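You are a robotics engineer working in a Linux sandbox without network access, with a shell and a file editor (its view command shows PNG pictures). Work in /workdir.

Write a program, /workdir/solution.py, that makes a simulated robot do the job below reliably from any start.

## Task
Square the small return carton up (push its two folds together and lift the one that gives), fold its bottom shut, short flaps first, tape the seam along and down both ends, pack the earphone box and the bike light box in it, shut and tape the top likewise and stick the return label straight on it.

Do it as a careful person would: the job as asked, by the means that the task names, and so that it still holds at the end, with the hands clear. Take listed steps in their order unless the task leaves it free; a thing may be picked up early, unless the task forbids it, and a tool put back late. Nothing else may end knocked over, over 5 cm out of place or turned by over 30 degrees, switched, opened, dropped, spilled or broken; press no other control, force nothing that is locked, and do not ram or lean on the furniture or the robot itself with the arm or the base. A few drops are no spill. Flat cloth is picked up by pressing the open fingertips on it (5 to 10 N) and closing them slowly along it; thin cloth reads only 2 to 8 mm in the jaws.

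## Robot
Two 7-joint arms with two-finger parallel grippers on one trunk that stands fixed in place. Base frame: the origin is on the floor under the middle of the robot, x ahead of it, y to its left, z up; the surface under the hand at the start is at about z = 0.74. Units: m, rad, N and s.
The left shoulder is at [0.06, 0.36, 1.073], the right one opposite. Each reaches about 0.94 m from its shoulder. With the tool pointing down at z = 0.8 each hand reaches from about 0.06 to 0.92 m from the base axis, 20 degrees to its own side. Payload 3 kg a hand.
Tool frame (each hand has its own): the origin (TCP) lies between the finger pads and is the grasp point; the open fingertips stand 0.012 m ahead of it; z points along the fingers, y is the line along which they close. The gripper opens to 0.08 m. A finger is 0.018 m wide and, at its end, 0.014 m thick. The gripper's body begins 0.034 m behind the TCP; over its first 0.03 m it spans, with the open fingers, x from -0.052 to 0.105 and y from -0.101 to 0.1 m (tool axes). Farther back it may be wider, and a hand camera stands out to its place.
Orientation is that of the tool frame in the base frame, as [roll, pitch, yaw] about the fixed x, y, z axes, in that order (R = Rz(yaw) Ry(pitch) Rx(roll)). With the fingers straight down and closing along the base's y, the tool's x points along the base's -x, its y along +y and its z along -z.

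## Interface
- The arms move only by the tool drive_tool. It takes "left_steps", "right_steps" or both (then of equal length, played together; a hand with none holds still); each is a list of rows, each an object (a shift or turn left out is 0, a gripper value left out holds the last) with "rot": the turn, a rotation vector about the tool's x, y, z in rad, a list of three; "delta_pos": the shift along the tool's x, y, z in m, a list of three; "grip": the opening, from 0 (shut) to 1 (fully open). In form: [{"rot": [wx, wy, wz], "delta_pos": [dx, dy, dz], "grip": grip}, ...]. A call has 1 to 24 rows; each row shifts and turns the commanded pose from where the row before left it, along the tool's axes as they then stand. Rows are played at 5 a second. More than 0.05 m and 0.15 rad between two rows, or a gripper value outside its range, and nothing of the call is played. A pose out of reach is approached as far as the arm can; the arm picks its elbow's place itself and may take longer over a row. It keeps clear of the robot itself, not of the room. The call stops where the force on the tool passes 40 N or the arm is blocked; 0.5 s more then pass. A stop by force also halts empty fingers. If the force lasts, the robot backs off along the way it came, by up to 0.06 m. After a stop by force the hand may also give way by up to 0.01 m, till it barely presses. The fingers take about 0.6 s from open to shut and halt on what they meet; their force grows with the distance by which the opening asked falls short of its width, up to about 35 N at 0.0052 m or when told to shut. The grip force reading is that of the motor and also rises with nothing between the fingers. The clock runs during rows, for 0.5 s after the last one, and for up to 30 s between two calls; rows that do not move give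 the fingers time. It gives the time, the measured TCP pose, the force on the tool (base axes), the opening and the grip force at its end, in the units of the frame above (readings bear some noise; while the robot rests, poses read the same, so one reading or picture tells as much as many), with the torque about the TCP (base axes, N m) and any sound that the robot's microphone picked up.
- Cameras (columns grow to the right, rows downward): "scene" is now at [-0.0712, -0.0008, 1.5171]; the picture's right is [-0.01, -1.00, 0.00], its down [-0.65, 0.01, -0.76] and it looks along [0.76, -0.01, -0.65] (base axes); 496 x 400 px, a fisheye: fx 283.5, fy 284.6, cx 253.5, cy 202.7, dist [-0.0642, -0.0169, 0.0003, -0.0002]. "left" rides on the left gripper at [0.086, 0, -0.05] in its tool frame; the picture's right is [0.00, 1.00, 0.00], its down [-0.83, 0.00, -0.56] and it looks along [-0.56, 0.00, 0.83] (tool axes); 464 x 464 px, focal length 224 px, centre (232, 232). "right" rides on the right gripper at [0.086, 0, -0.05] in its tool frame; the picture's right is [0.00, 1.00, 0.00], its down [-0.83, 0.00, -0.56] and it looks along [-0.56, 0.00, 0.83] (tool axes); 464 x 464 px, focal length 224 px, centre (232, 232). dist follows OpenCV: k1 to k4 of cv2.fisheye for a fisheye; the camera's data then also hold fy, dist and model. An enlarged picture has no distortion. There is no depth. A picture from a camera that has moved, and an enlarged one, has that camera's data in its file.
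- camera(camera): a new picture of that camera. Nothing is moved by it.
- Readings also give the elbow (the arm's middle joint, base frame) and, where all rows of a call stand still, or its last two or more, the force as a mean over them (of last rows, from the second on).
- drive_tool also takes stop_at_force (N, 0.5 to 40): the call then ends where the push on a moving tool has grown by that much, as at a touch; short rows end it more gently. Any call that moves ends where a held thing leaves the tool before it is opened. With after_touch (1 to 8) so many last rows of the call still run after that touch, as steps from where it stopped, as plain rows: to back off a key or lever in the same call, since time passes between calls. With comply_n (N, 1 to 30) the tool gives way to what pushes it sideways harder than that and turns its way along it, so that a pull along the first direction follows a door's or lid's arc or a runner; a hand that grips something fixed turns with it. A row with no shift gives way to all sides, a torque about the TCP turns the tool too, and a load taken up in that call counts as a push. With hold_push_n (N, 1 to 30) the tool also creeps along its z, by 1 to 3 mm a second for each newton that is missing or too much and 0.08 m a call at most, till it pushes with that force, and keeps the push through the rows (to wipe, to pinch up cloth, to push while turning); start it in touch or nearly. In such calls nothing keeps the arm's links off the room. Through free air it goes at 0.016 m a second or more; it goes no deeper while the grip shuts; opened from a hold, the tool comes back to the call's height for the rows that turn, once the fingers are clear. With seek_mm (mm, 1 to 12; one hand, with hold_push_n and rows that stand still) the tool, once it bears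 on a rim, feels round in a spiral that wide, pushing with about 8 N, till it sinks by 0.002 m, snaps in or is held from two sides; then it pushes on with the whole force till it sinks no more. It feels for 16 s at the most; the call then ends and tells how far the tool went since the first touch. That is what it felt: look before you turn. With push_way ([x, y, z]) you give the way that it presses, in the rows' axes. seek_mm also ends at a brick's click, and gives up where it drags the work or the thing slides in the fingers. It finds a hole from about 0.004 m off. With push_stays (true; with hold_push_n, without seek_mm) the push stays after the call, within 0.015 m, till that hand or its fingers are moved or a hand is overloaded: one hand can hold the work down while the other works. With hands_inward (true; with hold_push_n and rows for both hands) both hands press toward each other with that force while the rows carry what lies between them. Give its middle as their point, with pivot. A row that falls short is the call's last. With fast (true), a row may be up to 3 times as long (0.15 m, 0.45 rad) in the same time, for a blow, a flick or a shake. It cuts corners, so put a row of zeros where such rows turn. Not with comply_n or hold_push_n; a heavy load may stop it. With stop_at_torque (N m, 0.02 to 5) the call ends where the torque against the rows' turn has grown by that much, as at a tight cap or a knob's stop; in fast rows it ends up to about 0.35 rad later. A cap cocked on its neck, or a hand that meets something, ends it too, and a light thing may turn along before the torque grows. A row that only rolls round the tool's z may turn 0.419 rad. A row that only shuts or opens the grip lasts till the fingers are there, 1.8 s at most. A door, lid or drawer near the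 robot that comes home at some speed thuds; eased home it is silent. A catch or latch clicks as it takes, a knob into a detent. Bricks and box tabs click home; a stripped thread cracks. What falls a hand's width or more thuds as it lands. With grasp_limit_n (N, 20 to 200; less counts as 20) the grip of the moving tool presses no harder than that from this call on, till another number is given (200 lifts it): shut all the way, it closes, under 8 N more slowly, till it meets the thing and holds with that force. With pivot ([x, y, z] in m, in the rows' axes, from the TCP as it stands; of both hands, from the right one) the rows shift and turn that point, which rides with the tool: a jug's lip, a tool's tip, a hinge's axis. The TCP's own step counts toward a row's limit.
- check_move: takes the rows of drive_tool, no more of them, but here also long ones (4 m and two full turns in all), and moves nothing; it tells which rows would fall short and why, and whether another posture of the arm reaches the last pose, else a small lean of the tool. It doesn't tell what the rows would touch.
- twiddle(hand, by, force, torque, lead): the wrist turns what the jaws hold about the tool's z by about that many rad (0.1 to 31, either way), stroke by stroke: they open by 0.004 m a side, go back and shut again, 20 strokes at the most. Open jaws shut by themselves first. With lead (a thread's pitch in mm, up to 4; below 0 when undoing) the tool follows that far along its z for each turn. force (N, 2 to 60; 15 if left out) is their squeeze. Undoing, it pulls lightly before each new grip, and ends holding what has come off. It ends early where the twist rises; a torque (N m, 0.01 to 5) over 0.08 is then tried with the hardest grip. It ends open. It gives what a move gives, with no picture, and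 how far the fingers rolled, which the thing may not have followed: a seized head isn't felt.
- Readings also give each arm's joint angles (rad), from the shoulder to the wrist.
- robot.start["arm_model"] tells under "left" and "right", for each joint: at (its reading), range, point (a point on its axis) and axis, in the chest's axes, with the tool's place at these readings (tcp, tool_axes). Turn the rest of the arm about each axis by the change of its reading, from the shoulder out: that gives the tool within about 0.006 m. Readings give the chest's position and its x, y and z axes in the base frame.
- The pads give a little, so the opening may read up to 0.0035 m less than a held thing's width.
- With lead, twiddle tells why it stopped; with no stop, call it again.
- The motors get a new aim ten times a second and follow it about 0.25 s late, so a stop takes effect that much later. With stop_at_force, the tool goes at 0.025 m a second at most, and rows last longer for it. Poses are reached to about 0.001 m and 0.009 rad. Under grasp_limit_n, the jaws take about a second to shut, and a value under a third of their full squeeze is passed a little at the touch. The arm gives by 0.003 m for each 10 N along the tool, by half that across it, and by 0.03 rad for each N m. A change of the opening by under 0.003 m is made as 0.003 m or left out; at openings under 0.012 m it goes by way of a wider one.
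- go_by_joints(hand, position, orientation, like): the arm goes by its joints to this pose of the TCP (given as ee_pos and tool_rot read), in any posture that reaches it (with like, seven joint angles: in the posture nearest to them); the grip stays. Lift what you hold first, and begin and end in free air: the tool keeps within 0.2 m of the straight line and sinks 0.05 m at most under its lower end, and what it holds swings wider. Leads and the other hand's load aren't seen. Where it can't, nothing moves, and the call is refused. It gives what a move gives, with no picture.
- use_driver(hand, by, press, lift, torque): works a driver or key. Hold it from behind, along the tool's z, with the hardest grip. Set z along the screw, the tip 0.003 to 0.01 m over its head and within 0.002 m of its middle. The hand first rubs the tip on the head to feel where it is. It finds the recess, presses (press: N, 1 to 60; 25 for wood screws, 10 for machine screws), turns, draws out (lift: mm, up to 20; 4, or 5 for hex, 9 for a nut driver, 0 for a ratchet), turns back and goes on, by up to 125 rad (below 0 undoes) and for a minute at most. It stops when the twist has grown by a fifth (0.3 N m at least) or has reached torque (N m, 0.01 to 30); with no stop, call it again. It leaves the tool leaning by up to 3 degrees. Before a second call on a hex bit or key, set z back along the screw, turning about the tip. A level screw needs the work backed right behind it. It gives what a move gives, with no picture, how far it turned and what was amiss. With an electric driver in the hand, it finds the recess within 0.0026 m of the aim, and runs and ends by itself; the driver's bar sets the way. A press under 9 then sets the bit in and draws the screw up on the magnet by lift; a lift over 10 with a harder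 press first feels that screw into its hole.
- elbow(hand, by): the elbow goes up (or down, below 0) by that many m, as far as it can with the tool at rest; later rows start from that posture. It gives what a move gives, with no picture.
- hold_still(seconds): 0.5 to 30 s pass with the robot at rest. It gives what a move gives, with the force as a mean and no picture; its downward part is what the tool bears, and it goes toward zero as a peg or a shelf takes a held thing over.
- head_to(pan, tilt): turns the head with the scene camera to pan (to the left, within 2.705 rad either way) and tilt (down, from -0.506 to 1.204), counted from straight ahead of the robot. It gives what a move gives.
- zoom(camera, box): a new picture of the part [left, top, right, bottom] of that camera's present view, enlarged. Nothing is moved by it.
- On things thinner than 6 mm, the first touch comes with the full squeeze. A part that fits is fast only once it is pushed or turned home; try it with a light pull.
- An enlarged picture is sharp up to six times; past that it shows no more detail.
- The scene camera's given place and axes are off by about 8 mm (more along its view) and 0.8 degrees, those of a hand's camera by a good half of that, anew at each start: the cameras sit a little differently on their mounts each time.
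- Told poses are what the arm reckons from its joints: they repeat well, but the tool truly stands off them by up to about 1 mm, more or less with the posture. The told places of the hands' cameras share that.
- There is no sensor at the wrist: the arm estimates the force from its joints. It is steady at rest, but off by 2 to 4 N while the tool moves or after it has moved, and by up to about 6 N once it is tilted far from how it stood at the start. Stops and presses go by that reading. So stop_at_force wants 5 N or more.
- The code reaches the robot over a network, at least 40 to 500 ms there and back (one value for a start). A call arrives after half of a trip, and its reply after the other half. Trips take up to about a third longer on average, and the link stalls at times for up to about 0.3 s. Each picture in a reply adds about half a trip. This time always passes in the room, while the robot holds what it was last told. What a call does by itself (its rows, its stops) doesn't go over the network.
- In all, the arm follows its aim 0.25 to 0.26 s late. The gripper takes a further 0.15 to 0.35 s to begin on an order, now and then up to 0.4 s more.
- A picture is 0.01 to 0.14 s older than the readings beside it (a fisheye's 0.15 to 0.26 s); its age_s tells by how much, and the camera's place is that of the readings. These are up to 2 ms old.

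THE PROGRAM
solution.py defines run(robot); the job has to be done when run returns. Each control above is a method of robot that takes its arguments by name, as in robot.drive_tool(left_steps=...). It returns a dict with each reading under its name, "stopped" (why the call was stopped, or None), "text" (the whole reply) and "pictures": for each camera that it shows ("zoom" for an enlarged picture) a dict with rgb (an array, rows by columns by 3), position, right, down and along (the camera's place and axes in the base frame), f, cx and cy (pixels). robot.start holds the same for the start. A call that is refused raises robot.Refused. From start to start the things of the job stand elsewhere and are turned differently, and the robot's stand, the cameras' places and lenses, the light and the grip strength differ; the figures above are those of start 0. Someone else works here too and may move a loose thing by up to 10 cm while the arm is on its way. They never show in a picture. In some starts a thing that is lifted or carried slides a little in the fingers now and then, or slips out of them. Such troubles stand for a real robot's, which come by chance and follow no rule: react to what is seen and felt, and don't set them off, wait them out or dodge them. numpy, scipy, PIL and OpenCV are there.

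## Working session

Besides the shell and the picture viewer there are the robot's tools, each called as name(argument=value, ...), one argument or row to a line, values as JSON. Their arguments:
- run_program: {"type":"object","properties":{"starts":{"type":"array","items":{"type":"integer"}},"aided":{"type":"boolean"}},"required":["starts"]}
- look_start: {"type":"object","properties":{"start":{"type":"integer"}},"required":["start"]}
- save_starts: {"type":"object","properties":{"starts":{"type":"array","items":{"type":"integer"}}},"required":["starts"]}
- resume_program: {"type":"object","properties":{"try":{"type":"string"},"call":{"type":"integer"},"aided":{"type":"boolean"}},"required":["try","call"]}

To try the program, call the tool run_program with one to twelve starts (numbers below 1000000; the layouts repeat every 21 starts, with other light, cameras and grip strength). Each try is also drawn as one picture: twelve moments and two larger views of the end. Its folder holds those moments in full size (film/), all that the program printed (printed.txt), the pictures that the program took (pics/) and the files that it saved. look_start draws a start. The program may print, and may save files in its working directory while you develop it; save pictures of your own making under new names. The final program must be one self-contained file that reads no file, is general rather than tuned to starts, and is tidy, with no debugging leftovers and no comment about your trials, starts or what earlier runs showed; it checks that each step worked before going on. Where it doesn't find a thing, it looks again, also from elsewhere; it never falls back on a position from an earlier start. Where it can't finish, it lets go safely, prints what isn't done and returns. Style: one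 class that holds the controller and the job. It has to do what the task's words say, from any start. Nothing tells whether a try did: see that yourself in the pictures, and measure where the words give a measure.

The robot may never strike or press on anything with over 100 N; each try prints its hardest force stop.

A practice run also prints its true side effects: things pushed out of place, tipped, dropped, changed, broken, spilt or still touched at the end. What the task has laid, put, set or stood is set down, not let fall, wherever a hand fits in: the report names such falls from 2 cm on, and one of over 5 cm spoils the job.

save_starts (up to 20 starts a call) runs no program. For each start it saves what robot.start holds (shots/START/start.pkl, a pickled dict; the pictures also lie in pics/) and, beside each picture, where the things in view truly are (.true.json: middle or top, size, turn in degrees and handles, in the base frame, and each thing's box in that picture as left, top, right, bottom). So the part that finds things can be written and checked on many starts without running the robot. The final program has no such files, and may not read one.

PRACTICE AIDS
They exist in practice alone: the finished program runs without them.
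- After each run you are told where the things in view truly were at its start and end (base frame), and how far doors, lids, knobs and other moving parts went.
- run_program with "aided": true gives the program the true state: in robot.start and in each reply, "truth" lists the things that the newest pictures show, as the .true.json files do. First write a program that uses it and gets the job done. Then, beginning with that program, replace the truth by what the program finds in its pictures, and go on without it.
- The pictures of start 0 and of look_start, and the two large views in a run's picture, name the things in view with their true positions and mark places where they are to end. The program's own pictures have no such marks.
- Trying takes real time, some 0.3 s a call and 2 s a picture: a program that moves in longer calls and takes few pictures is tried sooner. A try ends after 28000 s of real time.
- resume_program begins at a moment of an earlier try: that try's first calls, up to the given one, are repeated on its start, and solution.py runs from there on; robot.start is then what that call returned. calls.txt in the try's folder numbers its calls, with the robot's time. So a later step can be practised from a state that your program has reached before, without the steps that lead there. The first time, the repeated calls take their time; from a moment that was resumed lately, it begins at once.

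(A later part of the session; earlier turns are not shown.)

View /workdir/tmp/m.png

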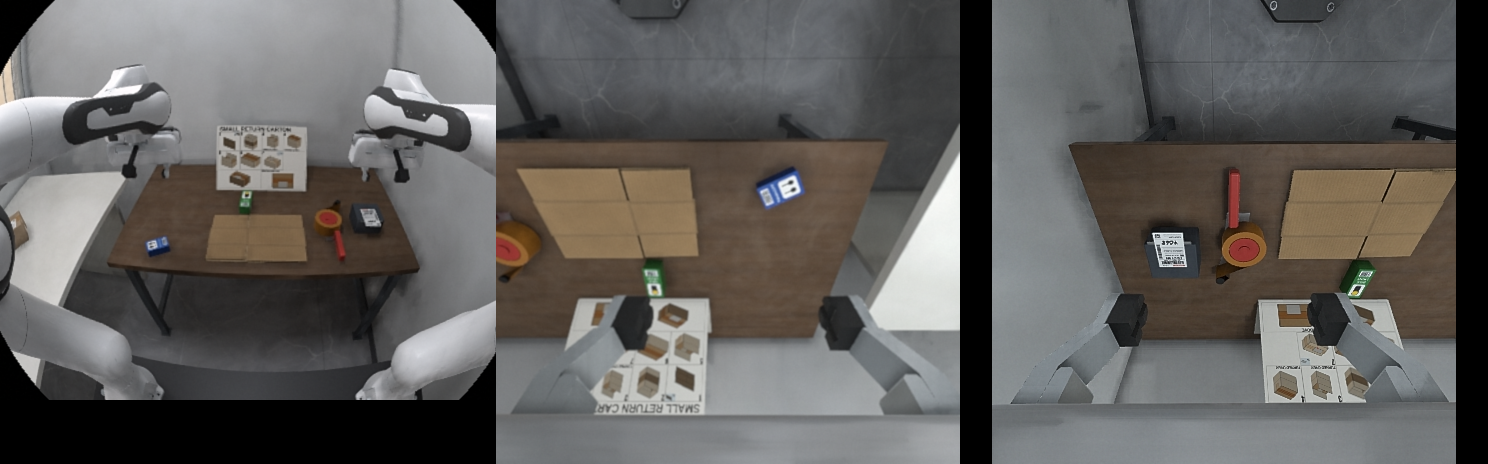

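```bash
cd /workdir && cat job.py
```

```text
"""Builds, packs, tapes and labels the small return carton with two arms."""
import numpy as np
import cv2
from scipy.spatial.transform import Rotation

HANDS = ('left', 'right')
SIDE = {'left': 1, 'right': -1}
HOME = {'left': [0.04, -0.46, 0.0, 2.4, 0.0, 1.0, 0.03], 'right': [0.13, -0.29, 0.0, 2.4, 0.0, 1.0, 0.13]}
TABLE = 0.74
HALF_L, HALF_W, WALL, FLAP, CARD = 0.11, 0.075, 0.096, 0.076, 0.0035
RIM_UPSIDE_DOWN = TABLE + FLAP + WALL
RIM_UPRIGHT = TABLE + CARD + WALL
TIP = 0.012
BOXES = {'earphone box': (0.054, 0.088, 0.034), 'bike light box': (0.046, 0.115, 0.040)}
ROLLER = np.array([-0.191, -0.0345, -0.002])
ROLLER_R = 0.011


def vec(*values):
    return np.array(values, float)


def sin(degrees):
    return np.sin(np.radians(degrees))


def cos(degrees):
    return np.cos(np.radians(degrees))


def rx(degrees):
    return Rotation.from_euler('x', degrees, degrees=True).as_matrix()


def ry(degrees):
    return Rotation.from_euler('y', degrees, degrees=True).as_matrix()


def rz(degrees):
    return Rotation.from_euler('z', degrees, degrees=True).as_matrix()


def wrap(angle, period=360.0, middle=0.0):
    return (angle - middle + period / 2) % period - period / 2 + middle


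def down(camera_side, tilt=0.0):
    """Fingers down, the hand camera toward an azimuth and raised by a tilt."""
    return rz(camera_side) @ np.diag([1.0, -1.0, -1.0]) @ ry(tilt)


def up(height):
    return vec(0, 0, height)


class Trouble(Exception):
    """A step did not work."""


class Place:
    """A frame on the table: a point and a turn about the vertical."""

    def __init__(self, x, y, yaw, z=0.0):
        self.origin, self.yaw, self.axes = vec(x, y, z), yaw, rz(yaw)

    def point(self, p):
        return self.origin + np.asarray(p, float) @ self.axes.T

    def local(self, p):
        return (np.asarray(p, float) - self.origin) @ self.axes

    def pose(self, p, axes, opening=None):
        return self.point(p), self.axes @ axes, opening


class Job:
    def __init__(self, robot):
        self.robot = robot
        self.now = robot.start
        self.aim = {hand: (self.position(hand), self.axes(hand)) for hand in HANDS}
        self.heard = ''
        self.boxes = {}
        self.flat = self.carton = self.gun = self.label = None
        self.rim = RIM_UPSIDE_DOWN
        self.long_flaps = 0.0

    # ---------------------------------------------------------------- motion

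    def position(self, hand):
        return np.array(self.now[hand + '_ee_pos'], float)

    def axes(self, hand):
        return Rotation.from_euler('xyz', self.now[hand + '_tool_rot']).as_matrix()

    def force(self, hand):
        return np.array(self.now.get(hand + '_mean force') or self.now[hand + '_ft_force'], float)

    def opening(self, hand):
        return self.now[hand + '_grip_width']

    def note(self, reply):
        self.now = reply
        self.heard += ' '.join(line for line in reply['text'].splitlines() if line.startswith('heard'))
        return reply

    def resync(self, hand):
        self.aim[hand] = (self.position(hand), self.axes(hand))

    def plan(self, paths, step, turn):
        """Cuts way points (position, axes, opening) into rows; also gives the aim after each row."""
        rows, aims = {hand: [] for hand in paths}, {hand: [] for hand in paths}
        last = {hand: self.aim[hand] for hand in paths}
        for k in range(max(len(path) for path in paths.values())):
            legs, count = {}, 1
            for hand, path in paths.items():
                p, axes, opening = (tuple(path[min(k, len(path) - 1)]) + (None, None))[:3]
                shift = (last[hand][0] if p is None else p) - last[hand][0]
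                spin = np.zeros(3) if axes is None else Rotation.from_matrix(last[hand][1].T @ axes).as_rotvec()
                legs[hand] = shift, spin, opening
                count = max(count, int(np.ceil(max(np.linalg.norm(shift) / step, np.linalg.norm(spin) / turn) - 1e-6)))
            for hand, (shift, spin, opening) in legs.items():
                for _ in range(count):
                    p, axes = last[hand]
                    row = {'delta_pos': (axes.T @ shift / count).tolist(), 'rot': (spin / count).tolist()}
                    if opening is not None:
                        row['grip'] = float(np.clip(opening / 0.08, 0, 1))
                    last[hand] = p + shift / count, axes @ Rotation.from_rotvec(spin / count).as_matrix()
                    rows[hand].append(row)
                    aims[hand].append(last[hand])
        return rows, aims

    def move(self, left=None, right=None, step=0.04, turn=0.14, rest=0, **options):
        """Moves one hand or both through way points. A row that falls short is made up for once."""
        paths = {hand: way if isinstance(way, list) else [way]
                 for hand, way in zip(HANDS, (left, right)) if way is not None}
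        rows, aims = self.plan(paths, step, turn)
        for hand in paths:
            rows[hand] += [{'delta_pos': [0.0, 0.0, 0.0]}] * rest
            aims[hand] += aims[hand][-1:] * rest
        total = len(next(iter(rows.values())))
        size = -(-total // -(-total // 24))
        for first in range(0, total, size):
            steps = {hand + '_steps': rows[hand][first:first + size] for hand in paths}
            reply = self.note(self.robot.drive_tool(**steps, **options))
            short = [hand for hand in paths if hand + ' hand out of reach' in reply['text']]
            for hand in paths:
                self.aim[hand] = aims[hand][min(first + size, total) - 1]
                if reply['stopped'] or hand in short:
                    self.resync(hand)
            if reply['stopped']:
                raise Trouble(reply['stopped'])
            if short:
                miss = max(np.linalg.norm(self.position(hand) - aims[hand][-1][0]) for hand in short)
                if miss > 0.01:
                    raise Trouble('the %s hand cannot reach its aim' % short[0])
                return

    def go(self, hand, *ways, **options):
        self.move(**{hand: list(ways)}, **options)

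    def shift(self, hand, by, **options):
        self.go(hand, (self.aim[hand][0] + by,), **options)

    def jump(self, hand, pose, like):
        """Goes to a pose by the joints, in the posture nearest to the given one."""
        turn = Rotation.from_matrix(pose[1] @ ry(1e-3)).as_euler('xyz')
        reply = self.note(self.robot.go_by_joints(hand=hand, position=pose[0].tolist(),
                                                  orientation=turn.tolist(), like=list(like)))
        self.resync(hand)
        if reply['stopped']:
            raise Trouble(reply['stopped'])

    def grip(self, hand, opening, limit=None):
        options = {} if limit is None else {'grasp_limit_n': limit}
        self.note(self.robot.drive_tool(**{hand + '_steps': [{'grip': opening / 0.08}]}, **options))

    def wait(self, seconds):
        self.note(self.robot.hold_still(seconds=seconds))

    @staticmethod
    def parked(hand, camera_side=180):
        return vec(0.5, 0.3 * SIDE[hand], 1.16), down(camera_side)

    def park(self, *hands):
        """Takes hands straight up and then out of the head camera's view of the table."""
        paths = {}
        for hand in hands:
            p = self.aim[hand][0]
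            paths[hand] = [(vec(p[0], p[1], max(p[2], self.rim + 0.11)),), self.parked(hand)]
        self.move(**paths)

    # ---------------------------------------------------------------- boxes

    def box_grip(self, name, tilt):
        """The grip on a box from above, leaning as far as the reach needs; and the lean along the box."""
        box = self.boxes[name]
        away = box.origin[:2] - vec(0.06, 0.36)
        bearing = np.degrees(np.arctan2(away[1], away[0]))
        side = wrap(box.yaw, 180, bearing + 72)
        if tilt is None:
            lean = np.clip((np.linalg.norm(away) - 0.765) / 0.0042, 0, 28)
            tilt, across, depth = lean * cos(side - bearing), lean * sin(side - bearing), 0.008
        else:
            across, depth = 0.0, -0.001
        return box.point(up(TABLE + BOXES[name][2] - depth)), down(side, tilt) @ rx(-across), tilt

    def take_box(self, name, tilt=None):
        p, axes, tilt = self.box_grip(name, tilt)
        self.go('left', (vec(0.6, 0.36, 1.0), down(100), 0.08), (p - 0.1 * axes[:, 2] * vec(1, 1, 0) + up(0.1), axes))
        self.go('left', (p - 0.045 * axes[:, 2], axes), (p, axes), step=0.02, rest=1)
        self.grip('left', 0.0, limit=20)
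        if abs(self.opening('left') - BOXES[name][0]) > 0.006:
            raise Trouble('the %s is not in the hand' % name)
        return p[2], tilt

    def clear_work_area(self):
        """Sets the two boxes down to the left of where the carton is built, within easy reach."""
        row = max(0.445, self.squaring_place().origin[1] + 0.33)
        for name in sorted(BOXES, key=lambda n: self.boxes[n].origin[0]):
            box = self.boxes[name]
            if box.origin[1] > row - 0.03 and box.origin[0] < 0.79:
                continue
            others = [b.origin for n, b in self.boxes.items() if n != name]
            spots = [vec(x, row, 0) for x in (0.63, 0.76, 0.695, 0.80)]
            spot = next((s for s in spots if np.linalg.norm(s - others[0]) > 0.125),
                        max(spots, key=lambda s: np.linalg.norm(s - others[0])))
            height, tilt = self.take_box(name)
            self.shift('left', up(0.06) - 0.06 * self.aim['left'][1][:, 2] * vec(1, 1, 0), step=0.02)
            self.go('left', (spot + up(height + 0.06), down(90, tilt)))
            self.go('left', (spot + up(height + 0.001),), step=0.015, rest=1)
            self.grip('left', 0.08)
            self.shift('left', up(0.1))
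            self.boxes[name] = Place(spot[0], spot[1], 90)
            self.report('staged ' + name)
        self.park('left')

    # ---------------------------------------------------------------- squaring

    def squaring_place(self):
        return Place(0.655, max(0.035, self.gun.origin[1] + 0.32), 0)

    def work_place(self):
        y = np.clip(self.gun.origin[1] + 0.205, 0.0, 0.09)
        return Place(0.64 - 0.15 * y, y, -18)

    def slide_flat(self):
        """Presses on the flat carton with both hands and slides it square in front of the robot."""
        start, goal = self.flat, self.squaring_place()

        def hands(share, height, side_first=0.0):
            x, y, _ = start.origin + (goal.origin - start.origin) * vec(share, max(share, side_first), 0)
            place = Place(x, y, start.yaw + (goal.yaw - start.yaw) * share)
            return {hand: (place.point(vec(0, 0.125 * SIDE[hand], TABLE + 2 * CARD + TIP + height)),
                           down(90 * SIDE[hand]), 0.0) for hand in HANDS}

        self.move(**hands(0, 0.12))
        self.move(**hands(0, 0.015))
        self.move(**hands(0, -0.002), step=0.005, rest=2)
        self.report('pressing')
        ways = [hands(0, -0.002, 0.7 if goal.origin[1] > start.origin[1] else 0.0)]
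        ways += [hands(k, -0.002, 0.7 if goal.origin[1] > start.origin[1] else 0.0) for k in np.linspace(0.2, 1, 5)]
        self.move(**{hand: [way[hand] for way in ways] for hand in HANDS}, step=0.012, rest=1)
        self.move(**hands(1, 0.06), step=0.02)
        self.flat = goal

    def square_up(self):
        """Pushes the two folds together, lifts the right one and bends the tube past square till it stays."""
        x, y, _ = self.flat.origin
        tube = min(y + HALF_W, 0.11)
        squeeze = 0.018

        def base(angle):
            return y + HALF_W + (tube - y - HALF_W) * np.clip((angle - 25) / 50, 0, 1)

        def right(angle, gap=0.0, height=0.0):
            hinge = vec(x, base(angle) - HALF_L - 2 * HALF_W * cos(angle), TABLE + CARD + 2 * HALF_W * sin(angle))
            return hinge + vec(0, -0.007 - gap, 0.0115 + height), down(-90, -5), 0.055

        def left(angle, gap=0.0, height=0.0):
            lean = np.interp(angle, [0, 30, 85], [8, 16, 38])
            edge = vec(x, base(angle) + HALF_L + 0.0025 + gap, TABLE + height + np.interp(angle, [0, 40, 85], [0.003, 0.006, 0.028]))
            axes = down(90, -lean)
            return edge - axes @ vec(-0.009, 0, TIP), axes, 0.055

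        def push(angle):
            return -np.interp(angle, [0, 8, 30, 50], [squeeze, squeeze, 0.004, 0.0]) / 2

        self.move(left=left(2, 0.012, 0.06), right=right(2, 0.012, 0.06))
        self.move(left=left(2, 0.012), right=right(2, 0.012), step=0.02, rest=1)
        self.move(left=[left(2), left(2, push(2))], right=[right(2), right(2, push(2))], step=0.002, rest=1)
        self.report('squeezed')
        for angles in ([3, 4, 5, 6, 8, 10, 12, 15, 18], range(21, 52, 3), range(54, 85, 3)):
            self.move(left=[left(a, push(a)) for a in angles], right=[right(a, push(a)) for a in angles], rest=2)
            self.report('opened to %d' % angles[-1])
        self.move(right=right(86, 0.002, -0.002), step=0.003, rest=1)
        self.move(left=[left(85, 0.04, 0.02), left(85, 0.12, 0.2)])
        self.move(left=self.parked('left'))
        self.move(right=[right(a, np.interp(a, [110, 134], [0.002, 0.008]), -0.001) for a in range(90, 135, 4)], rest=2)
        self.report('overbent')
        self.wait(20)
        self.move(right=[right(a, np.interp(a, [110, 134], [0.002, 0.008]), -0.001) for a in range(130, 89, -4)])
        self.move(right=right(90, 0.002, 0.012), step=0.004)
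        self.shift('right', vec(-0.02, -0.03, 0.1))
        self.carton = Place(x, tube, -90)
        self.report('squared')

    def stand_up(self):
        """Takes the lying tube by its upper flap, stands it bottom up and turns it to the work place."""
        start, goal = self.carton.origin, self.work_place()
        axes = down(-90, 0) @ rx(90)
        half_height = FLAP + WALL / 2
        grasp = vec(-half_height + 0.019, 0, HALF_W + CARD / 2)

        def held(x, y, pitch, turn, lift, opening=None):
            middle = vec(x, y, TABLE + half_height * sin(pitch) + (HALF_W + CARD) * cos(pitch) + lift)
            spin = rz(turn) @ ry(pitch)
            return middle + spin @ grasp, spin @ axes, opening

        self.go('right', (vec(0.5, -0.05, 1.08), None, 0.05))
        self.jump('right', held(start[0] - 0.055, start[1], 0, 0, 0.12), [1.32, 0.72, -0.35, 1.93, -1.95, 1.14, 1.19])
        self.go('right', held(start[0] - 0.055, start[1], 0, 0, 0))
        self.go('right', held(start[0], start[1], 0, 0, 0), step=0.015, rest=1)
        self.grip('right', 0.0, limit=30)
        self.report('pinched')
        if abs(self.opening('right') - CARD) > 0.0025:
            raise Trouble('the flap is not between the fingers')
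        y = max(0.06, goal.origin[1] + 0.02)
        path = [held(start[0] + (0.6 - start[0]) * a / 90, start[1] + (y - start[1]) * a / 90, a, 0,
                     np.interp(a, [0, 10, 30, 90], [0, 0.01, 0.025, 0.02])) for a in range(0, 91, 10)]
        turn = goal.yaw - 90
< truncated lines 332-342 >
...----------------- folding

    def at(self, x, y, z, axes, opening=None):
        """A pose given along the seam, across it and above the hinges of the long flaps."""
        return self.carton.pose(vec(x, y, self.rim + z), axes, opening)

    def fold_short_flaps(self):
        """Pushes both short flaps in at once, past level, till their creases keep the fold."""
        def both(ways):
            return {'left': [self.at(-HALF_L - out, 0, tip + TIP - 0.004, down(-90, 6), width) for out, tip, width in ways],
                    'right': [self.at(HALF_L + out, 0, tip + TIP - 0.004, down(-90, -15), width) for out, tip, width in ways]}

        self.move(**both([(0.04, 0.12, 0.012)]))
        self.move(**both([(0.045, 0.046, 0.012)]), step=0.02)
        self.move(**both([(0.045 - 0.019 * k, 0.046, 0.012 + 0.068 * k) for k in np.linspace(0, 1, 12)]), rest=2)
        self.report('short flaps pushed')
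        self.move(**both([(0.026, 0.02, 0.08), (0.024, 0.0, 0.08)]), step=0.005, rest=2)
        self.report('short flaps level')
        self.move(**both([(0.024, -0.012, 0.08)]), step=0.004, rest=2)
        self.report('short flaps in')
        self.wait(7)
        self.report('short flaps held')
        self.move(**both([(0.024, 0.03, 0.08)]), step=0.012)
        self.move(**both([(0.024, 0.12, 0.08)]))
        self.report('short flaps free')

    def fold_long_flaps(self):
        """The left hand holds the short flaps while the right turns one long flap in; then it sweeps the other."""
        def pinch(angle, x, lift=0.0, opening=None):
            turn = rx(-angle)
            p = vec(x, -HALF_W, lift) + turn @ vec(0, -CARD / 2, 0.052)
            return self.at(*p, turn @ down(0, 90), opening)

        def hold(tip):
            return self.at(0, -0.013, tip + 0.0145, down(-90, 25), 0.08)

        def sweep(angle, gap=0.0, lift=0.0):
            r = np.interp(angle, [0, 90], [0.056, 0.035])
            y = HALF_W - r * sin(angle) + (CARD + gap) * cos(angle) - 0.04
            y = max(y, HALF_W - FLAP * sin(angle) + CARD + gap - 0.04) if angle < 0 else y
            return self.at(-0.005, y, r * cos(angle) + (CARD + gap) * sin(angle) + TIP + lift, down(180), 0.08)

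        first = self.long_flaps
        self.move(left=hold(0.12), right=(self.carton.point(vec(-0.1, -0.25, 1.08)), down(200), 0.05))
        self.jump('right', pinch(first, -0.19, 0.06), [1.15, 0.33, -0.3, 2.33, -1.88, 1.31, -0.43])
        self.move(left=hold(0.03), right=pinch(first, -0.16), step=0.025)
        self.move(left=hold(-0.001), right=pinch(first, -0.098), step=0.01, rest=1)
        self.grip('right', 0.0, limit=200)
        self.report('holding')
        if abs(self.opening('right') - CARD) > 0.0025:
            raise Trouble('the long flap is not between the fingers')
        self.go('right', *[pinch(a, -0.098) for a in np.arange(first, 46, 4)], rest=1)
        self.report('rolled')
        p, axes, _ = hold(0)
        self.go('left', (p - 0.03 * axes[:, 2],), step=0.01)
        self.shift('left', up(0.1))
        self.move(left=sweep(first, 0.018, 0.07), right=pinch(65, -0.098))
        self.go('left', sweep(first, 0.018), step=0.025)
        self.go('left', *[sweep(a) for a in np.arange(first, 66, 5)], step=0.01, rest=1)
        self.report('swept')
        self.grip('right', 0.012)
        self.go('right', pinch(65, -0.17), step=0.015)
        self.go('left', sweep(80), sweep(90, -0.008), step=0.004, rest=2)
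        self.report('straddled')
        self.shift('right', vec(-0.04, -0.12, 0.08))
        self.jump('right', (vec(0.52, -0.3, 1.05), down(180)), HOME['right'])
        self.wait(2)
        self.shift('left', up(0.05), step=0.012)

    # ---------------------------------------------------------------- taping

    def gun_grip(self, lift=0.0, opening=None):
        return self.gun.pose(vec(-0.051, -0.017, TABLE + 0.029 + lift), down(180), opening)

    def roller(self, x, z, slant):
        """The right hand's pose with the gun's roller over the seam; slant leans the handle to the robot."""
        axes = ry(-slant) @ np.array([[0.0, 1, 0], [0, 0, 1], [1, 0, 0]])
        return self.at(*(vec(x, 0, z) - axes @ ROLLER), axes)

    def press_roller(self, spot, inward, push, give, depth):
        """Goes in from a depth till the roller bears with about this push; gives the depth."""
        for _ in range(10):
            x, z = vec(*spot[:2]) + depth * inward
            self.go('right', self.roller(x, z, spot[2]), step=0.004, rest=3)
            missing = push - self.roller_push(inward)
            self.report('press %.4f %.1f' % (depth, push - missing), False)
            if missing < 1.5:
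                return depth
            depth += min(0.8 * give * missing, 0.0045)
            if depth > 0.012 + give * push:
                break
        raise Trouble('the roller does not meet the carton')

    def roller_push(self, inward):
        return -((self.force('right') - self.gun_weight) @ self.carton.axes)[[0, 2]] @ inward

    def roll(self, spots, inward, push, give, depth):
        """Rolls along one face through spots (x, z, slant), keeping the push and listening for the tape."""
        depth = self.press_roller(spots[0], inward, push, give, depth)
        for start, end in zip(spots, spots[1:]):
            for _ in range(3):
                self.heard = ''
                self.go('right', self.roller(*(vec(*end[:2]) + depth * inward), end[2]), step=0.005, turn=0.05, rest=3)
                missing = push - self.roller_push(inward)
                self.report('roll %s %.4f %.1f %s' % (end, depth, push - missing, self.heard), False)
                if 'rip' in self.heard:
                    depth += np.clip(0.5 * give * missing, -0.003, 0.003)
                    break
                self.go('right', self.roller(*(vec(*start[:2]) + (depth - give * push) * inward), start[2]), step=0.006)
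                depth = self.press_roller(start, inward, push + 1, give, depth + give)
        return depth

    def tape_seam(self):
        """Lays one strip up the far end, along the seam and down the near end, and cuts it."""
        wall, top, tail = HALF_L + CARD + ROLLER_R, CARD + ROLLER_R, -0.062
        self.move(left=self.at(-0.04, 0, 0.05, down(180), 0.08), right=self.gun_grip(0.1, 0.05))
        self.move(left=self.at(-0.04, 0, TIP - 0.004, down(180)), right=self.gun_grip(0.03), step=0.008)
        self.go('right', self.gun_grip(), step=0.015, rest=1)
        self.grip('right', 0.0, limit=200)
        self.report('gun')
        if abs(self.opening('right') - 0.022) > 0.004:
            raise Trouble('the tape gun is not in the hand')
        self.go('right', self.gun_grip(0.12), step=0.02)
        over = self.roller(0.15, 0.04, -10)
        carry = [(vec(0.64, min(-0.29, self.gun.origin[1]), 1.12), down(180)),
                 (over[0] + self.carton.axes @ vec(-0.03, -0.12, 0.02), over[1])]
        self.go('right', *carry, over, step=0.03, turn=0.12)
        self.go('right', self.roller(wall + 0.014, tail, -22), step=0.02, rest=3)
        self.gun_weight = self.force('right')
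        self.report('behind')

        self.roll([(wall, z, -22) for z in (tail, -0.04, -0.02, 0.002)], vec(-1, 0), 6.5, 0.0017, 0.0)
        self.go('right', self.roller(wall, 0.004, -20), self.roller(wall - 0.003, top, -15),
                self.roller(HALF_L, top + 0.002, -10), step=0.004, turn=0.05)
        depth = self.roll([(x, top, -10) for x in (HALF_L, 0.075, 0.04)], vec(0, -1), 9, 0.0004, -0.002)
        self.report('far part')
        self.shift('left', up(0.03), step=0.01)
        self.go('left', self.at(-0.04, 0.17, 0.08, down(180)), self.at(0.06, 0.2, 0.08, down(90, -13)))
        depth = self.roll([(0.04, top, -10), (0.007, top, 0), (-0.027, top, 10), (-0.06, top, 10)], vec(0, -1), 9, 0.0004, depth)
        self.go('left', self.at(0.06, 0.065, 0.035, down(90, -13)))
        self.go('left', self.at(0.06, 0.065, 0.0075, down(90, -13)), step=0.006, rest=2)
        self.roll([(-0.06, top, 10), (-0.085, top, 10), (-HALF_L - 0.002, top, 15)], vec(0, -1), 9, 0.0004, depth)
        self.report('top')
        self.go('right', *[self.roller(-HALF_L - CARD - 0.013 * sin(a), CARD + 0.013 * cos(a), 15 + a * 0.7)
                           for a in range(0, 91, 10)], step=0.005, turn=0.08)
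        self.roll([(-wall, z, 78) for z in (0.0, -0.02, -0.04, tail)], vec(1, 0), 7, 0.0008, -0.001)
        self.report('near end')

        self.heard = ''
        for slant in (50, 42, 36, 31, 26):
            self.go('right', self.roller(-wall + 0.002, tail, slant), turn=0.06, rest=2)
            self.report('cut %d %s' % (slant, self.heard), False)
            if 'snap' in self.heard:
                break
        self.go('right', self.roller(-0.165, tail, slant), step=0.012)
        self.shift('left', up(0.04), step=0.015)
        self.move(left=[self.at(0.03, 0.25, 0.15, down(90, -13)), self.parked('left')],
                  right=[self.roller(-0.165, 0.05, 25), self.roller(-0.1, 0.07, 0)], step=0.03, turn=0.12)
        self.go('right', (self.roller(0.0, 0.07, 0)[0] + self.carton.axes @ vec(0, -0.15, 0),), carry[0],
                self.gun_grip(0.12), step=0.03, turn=0.12)
        self.go('right', self.gun_grip(0.02), step=0.02)
        self.go('right', self.gun_grip(), step=0.005, rest=1)
        self.grip('right', 0.05)
        self.park('right')

    # ---------------------------------------------------------------- turning over and packing

    def turn_over(self):
        """Clamps the long walls between the fingertips of both hands and turns the carton end over end."""
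        contact = 0.848
        offset = contact - (TABLE + FLAP + WALL / 2)
        start, goal = self.carton, self.work_place()

        def clamp(place, turn, middle, gap):
            slope = np.interp(turn, [0, 60, 120, 180], [12, 0, 0, -12])
            ways = {}
            for hand in HANDS:
                side = SIDE[hand]
                axes = down(90 * side, slope - 90)
                tip = vec(0, side * (HALF_W + CARD + gap + 0.009 * abs(sin(slope))), offset + 0.009 * np.sign(slope) * (1 - cos(slope)))
                ways[hand] = place.pose(up(middle) + ry(turn) @ (tip - TIP * axes[:, 2]), ry(turn) @ axes, 0.08)
            return ways

        def through(ways):
            return {hand: [way[hand] for way in ways] for hand in HANDS}

        low, high, squeeze = TABLE + FLAP + WALL / 2, 0.925, -0.005
        self.move(**{hand: self.at(0, 0.2 * SIDE[hand], 0.12, down(90 * SIDE[hand], -25), 0.08) for hand in HANDS})
        self.move(**through([clamp(start, 0, low + 0.13, 0.05), clamp(start, 0, low, 0.012)]))
        self.move(**clamp(start, 0, low, squeeze), step=0.003, rest=2)
        self.report('clamped')
        self.move(**through([clamp(start, 0, low + 0.015, squeeze), clamp(goal, 0, high, squeeze)]), step=0.012, rest=2)
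        self.report('lifted')
        self.move(**through([clamp(goal, a, high, squeeze) for a in range(5, 91, 5)]), rest=2)
        self.report('half turned')
        self.move(**through([clamp(goal, a, high, squeeze) for a in range(95, 181, 5)]), rest=2)
        self.report('turned')
        low = TABLE + CARD + WALL / 2
        self.move(**clamp(goal, 180, low + 0.015, squeeze), step=0.015)
        self.move(**clamp(goal, 180, low, squeeze), step=0.004, rest=2)
        self.report('set down')
        self.move(**clamp(goal, 180, low, 0.015), step=0.005)
        self.move(**through([clamp(goal, 180, low + 0.04, 0.03), clamp(goal, 180, 1.04, 0.1)]))
        for hand in HANDS:
            self.jump(hand, self.parked(hand), HOME[hand])
        self.carton, self.rim, self.long_flaps = goal, RIM_UPRIGHT, 0.0

    def spread_long_flaps(self):
        """Bends both long flaps outward so that a hand fits into the carton."""
        def both(angle, gap=0.0, lift=0.0):
            ways = {}
            for hand in HANDS:
                axes = down(90 * SIDE[hand], -25)
                edge = vec(0, SIDE[hand] * (HALF_W + 0.058 * sin(angle) - gap), 0.058 * cos(angle) + lift)
                ways[hand] = self.at(*(edge - axes @ vec(0.009, 0, TIP)), axes, 0.05)
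            return ways

        self.move(**both(0, 0.018, 0.08))
        self.move(**both(0, 0.018), step=0.02)
        ways = [both(a, np.interp(a, [0, 25], [0.008, 0])) for a in range(0, 56, 5)]
        self.move(**{hand: [way[hand] for way in ways] for hand in HANDS}, rest=2)
        self.report('spread')
        self.wait(6)
        self.move(**both(15, 0.01), step=0.01)
        self.move(**both(15, 0.01, 0.08))
        self.long_flaps = -28.0
        self.park(*HANDS)

    def pack(self, name, floor):
        """Takes a box and sets it down in the middle of the carton, on what lies there."""
        tilt = 16
        self.take_box(name, tilt)
        self.shift('left', up(0.05), step=0.02)
        inside = floor + BOXES[name][2] + 0.006 - self.rim
        self.go('left', (vec(*self.aim['left'][0][:2] * vec(0.5, 1) + vec(0.32, 0), 0.98), down(90, tilt)),
                self.at(0, 0.001, 0.14, down(90, tilt)), step=0.03)
        self.go('left', self.at(0, 0.001, 0.05, down(90, tilt)), step=0.02, rest=2)
        self.report('entering')
        self.go('left', self.at(0, 0.001, inside, down(90, tilt)), step=0.008, rest=2)
        self.report('inside')
        self.grip('left', 0.075)
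        self.go('left', self.at(0, 0.001, 0.13, down(90, tilt)), step=0.015)
        self.report('packed')
        return floor + BOXES[name][2]

    # ---------------------------------------------------------------- the job

    def report(self, what, look=True):
        pass

    def steps(self):
        def survey():
            self.park(*HANDS)
            self.find_things()

        def prepare():
            self.clear_work_area()
            self.find_flat()
            self.slide_flat()

        def square():
            self.find_flat()
            self.square_up()

        def stand():
            self.find_tube()
            self.stand_up()

        def short():
            self.find_carton()
            self.fold_short_flaps()

        def long():
            self.find_carton()
            self.fold_long_flaps()

        def tape():
            self.find_carton()
            self.find_gun()
            self.tape_seam()

        def turn():
            self.find_carton()
            self.turn_over()

        def spread():
            self.find_carton()
            self.spread_long_flaps()

        def pack():
            floor = TABLE + CARD
            for name in BOXES:
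                self.find_carton()
                self.find_box(name)
                floor = self.pack(name, floor)
            self.park('left')

        return [('survey', survey), ('prepare', prepare), ('square', square), ('stand', stand), ('short1', short),
                ('long1', long), ('tape1', tape), ('turn', turn), ('spread', spread), ('pack', pack),
                ('short2', short), ('long2', long), ('tape2', tape)]
```

```bash
cd /workdir && cat dev.py && cat mk2.py
```

```text
import pickle, traceback, time
from PIL import Image
np.set_printoptions(precision=4, suppress=True, linewidth=200)
FIRST, LAST = 'survey', 'short1'
STATE = None


class Spy:
    def __init__(self, robot, dev): self._r, self._d, self.start, self.Refused = robot, dev, robot.start, robot.Refused
    def __getattr__(self, name):
        f = getattr(self._r, name)
        def call(**kw):
            d = self._d; r = f(**kw); d.calls += 1
            for t in r.get('truth') or []:
                d.truth[t['name'].replace('small return carton ', '').replace('small return ', '')] = dict(t, call=d.calls)
            if 'right_elbow' in r: d.elbow = min(d.elbow, r['right_elbow'][1])
            for l in r['text'].split('\n'):
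                if 'reach' in l or 'stopped' in l or 'thud' in l or 'left the' in l: d.log('   !!', d.calls, l[:260])
            return r
        return call


class Dev(Job):
    def __init__(self, robot):
        self.calls, self.truth, self.elbow, self.out = 0, {}, 0, open('log.txt', 'w')
        super().__init__(Spy(robot, self))
    def log(self, *a): print(*a, file=self.out, flush=True)
    def seen(self, cams=('scene',)):
        c = self.calls
        for cam in cams: self.pic = self.robot.camera(camera=cam)['pictures'][cam]
        return {k: t for k, t in self.truth.items() if t['call'] > c}
    def true_carton(self, T):
        c = self.carton; rows = []; yaws = []
        for k, t in T.items():
            if k.endswith('flap'):
                p = c.local(t['pivot'])[:2]
                N = [vec(0, .075), vec(0, -.075)] if k.split()[0] in ('front', 'back') else [vec(.11, 0), vec(-.11, 0)]
                n = min(N, key=lambda n: np.linalg.norm(n - p)); rows.append((n, p))
                yaws.append(wrap(np.degrees(np.arctan2(t['axis'][1], t['axis'][0])) - c.yaw, 90))
        if not rows: return None
        th = np.mean(yaws); R = rz(th)[:2, :2]
        d = np.mean([p - R @ n for n, p in rows], 0)
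        o = c.point(vec(*d, 0)); return Place(o[0], o[1], c.yaw + th)
    def report(self, what, look=True):
        s = f"[{self.now['clock']:.0f} #{self.calls}] {what}:"
        A = self.carton.axes if self.carton is not None and self.carton.yaw > -60 else np.eye(3)
        for h in HANDS:
            s += f" {h[0]} e{((self.position(h) - self.aim[h][0]) @ A * 1000).round(1)} F{(self.force(h) @ A).round(0)} w{self.opening(h) * 1000:.1f}"
        if look:
            T = self.seen()
            s += ' | ' + ' '.join(f"{k[0]}{k.split()[1][0]}={t['now']:g}" for k, t in sorted(T.items()) if 'now' in t and abs(t['now']) > 2.5 and k not in ('back wall', 'right wall'))
            if self.carton is not None and self.carton.yaw > -60:
                c = self.true_carton(T)
                if c: s += f" | d{(self.carton.local(c.origin)[:2] * 1000).round(1)} {c.yaw - self.carton.yaw:.1f}"
            if 'inside' in T: s += f" in{T['inside'].get('top')}"
            if 'ack' in what or 'nside' in what or 'stag' in what: s += str([(T[k]['centre'], T[k]['yaw'], T[k]['tilt']) for k in BOXES if k in T])
        self.log(s)
    def place(self, name, turn=0):
        t = self.truth[name]; return Place(t['centre'][0], t['centre'][1], t['yaw'] + turn)
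    def find_things(self):
        self.seen(('scene', 'left', 'right'))
        for n in BOXES: self.boxes[n] = self.place(n, 90)
        self.gun = self.place('red tape gun'); self.label = self.place('return label', 90)
    def find_box(self, name): self.seen(('scene', 'left')); self.boxes[name] = self.place(name, 90)
    def find_gun(self): self.seen(('scene', 'right')); self.gun = self.place('red tape gun')
    def find_flat(self):
        self.seen(('scene', 'left', 'right')); t = max((self.truth[k] for k in ('left wall', 'back wall')), key=lambda t: t['call'])
        yaw = np.degrees(np.arctan2(-t['axis'][1], -t['axis'][0])); c = vec(*t['centre'][:2], 0) - rz(yaw) @ vec(0, 0.11 if 'left' in t['name'] else -0.075, 0)
        self.flat = Place(c[0], c[1], yaw); self.log('flat', c, yaw)
    def find_tube(self):
        self.seen(('scene', 'right')); t = self.truth['back wall']; self.log('tube', t['centre'], t['axis'], t['now'], self.carton.origin)
        self.carton = Place(t['centre'][0], t['centre'][1], -90)
    def find_carton(self):
        c = self.true_carton(self.seen(('scene', 'left', 'right')))
        self.log('carton', c.origin, round(c.yaw, 1), 'moved', (self.carton.local(c.origin)[:2] * 1000).round(1)); self.carton = c
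    def run(self):
        names = [n for n, _ in self.steps()]
        if FIRST != 'survey':
            st = pickle.loads(STATE)
            for k in ('flat', 'carton', 'gun', 'label'): setattr(self, k, st[k] and Place(*st[k]))
            self.boxes = {n: Place(*v) for n, v in st['boxes'].items()}
            self.rim, self.long_flaps = st['rim'], st['long_flaps']; self.calls = st['calls']
            self.aim = {h: (np.array(p), np.array(R)) for h, (p, R) in st['aim'].items()}
            self.wait(0.5)
        f = lambda p: p and (float(p.origin[0]), float(p.origin[1]), float(p.yaw))
        for n, step in self.steps()[names.index(FIRST):names.index(LAST) + 1]:
            self.log('=====', n, 'call', self.calls, 'clock', self.now['clock']); self.elbow = 0
            try: step()
            except Exception as e:
                self.log(traceback.format_exc()[-700:]); print('FAILED in', n, repr(e)[:200]); self.report('failed'); return
            self.wait(0.5)
            self.log('elbow', self.elbow, [np.round(self.now[h + '_joint angles'], 2) for h in HANDS])
            st = dict({k: f(getattr(self, k)) for k in ('flat', 'carton', 'gun', 'label')}, boxes={k: f(v) for k, v in self.boxes.items()}, rim=self.rim, long_flaps=self.long_flaps, calls=self.calls, aim={h: (p.tolist(), R.tolist()) for h, (p, R) in self.aim.items()})
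            pickle.dump(st, open(f'after_{n}.pkl', 'wb'))
        self.report('end')


def run(robot):
    Dev(robot).run()
import sys, pickle, re
first, last = sys.argv[1:3]
s = open('job.py').read() + open('dev.py').read().replace("FIRST, LAST = 'survey', 'short1'", f"FIRST, LAST = {first!r}, {last!r}")
if len(sys.argv) > 3:
    b = open(sys.argv[3], 'rb').read(); s = s.replace('STATE = None', 'STATE = %r' % b); print('resume at call', pickle.loads(b)['calls'])
open('solution.py', 'w').write(s); compile(s, 'solution.py', 'exec')
```

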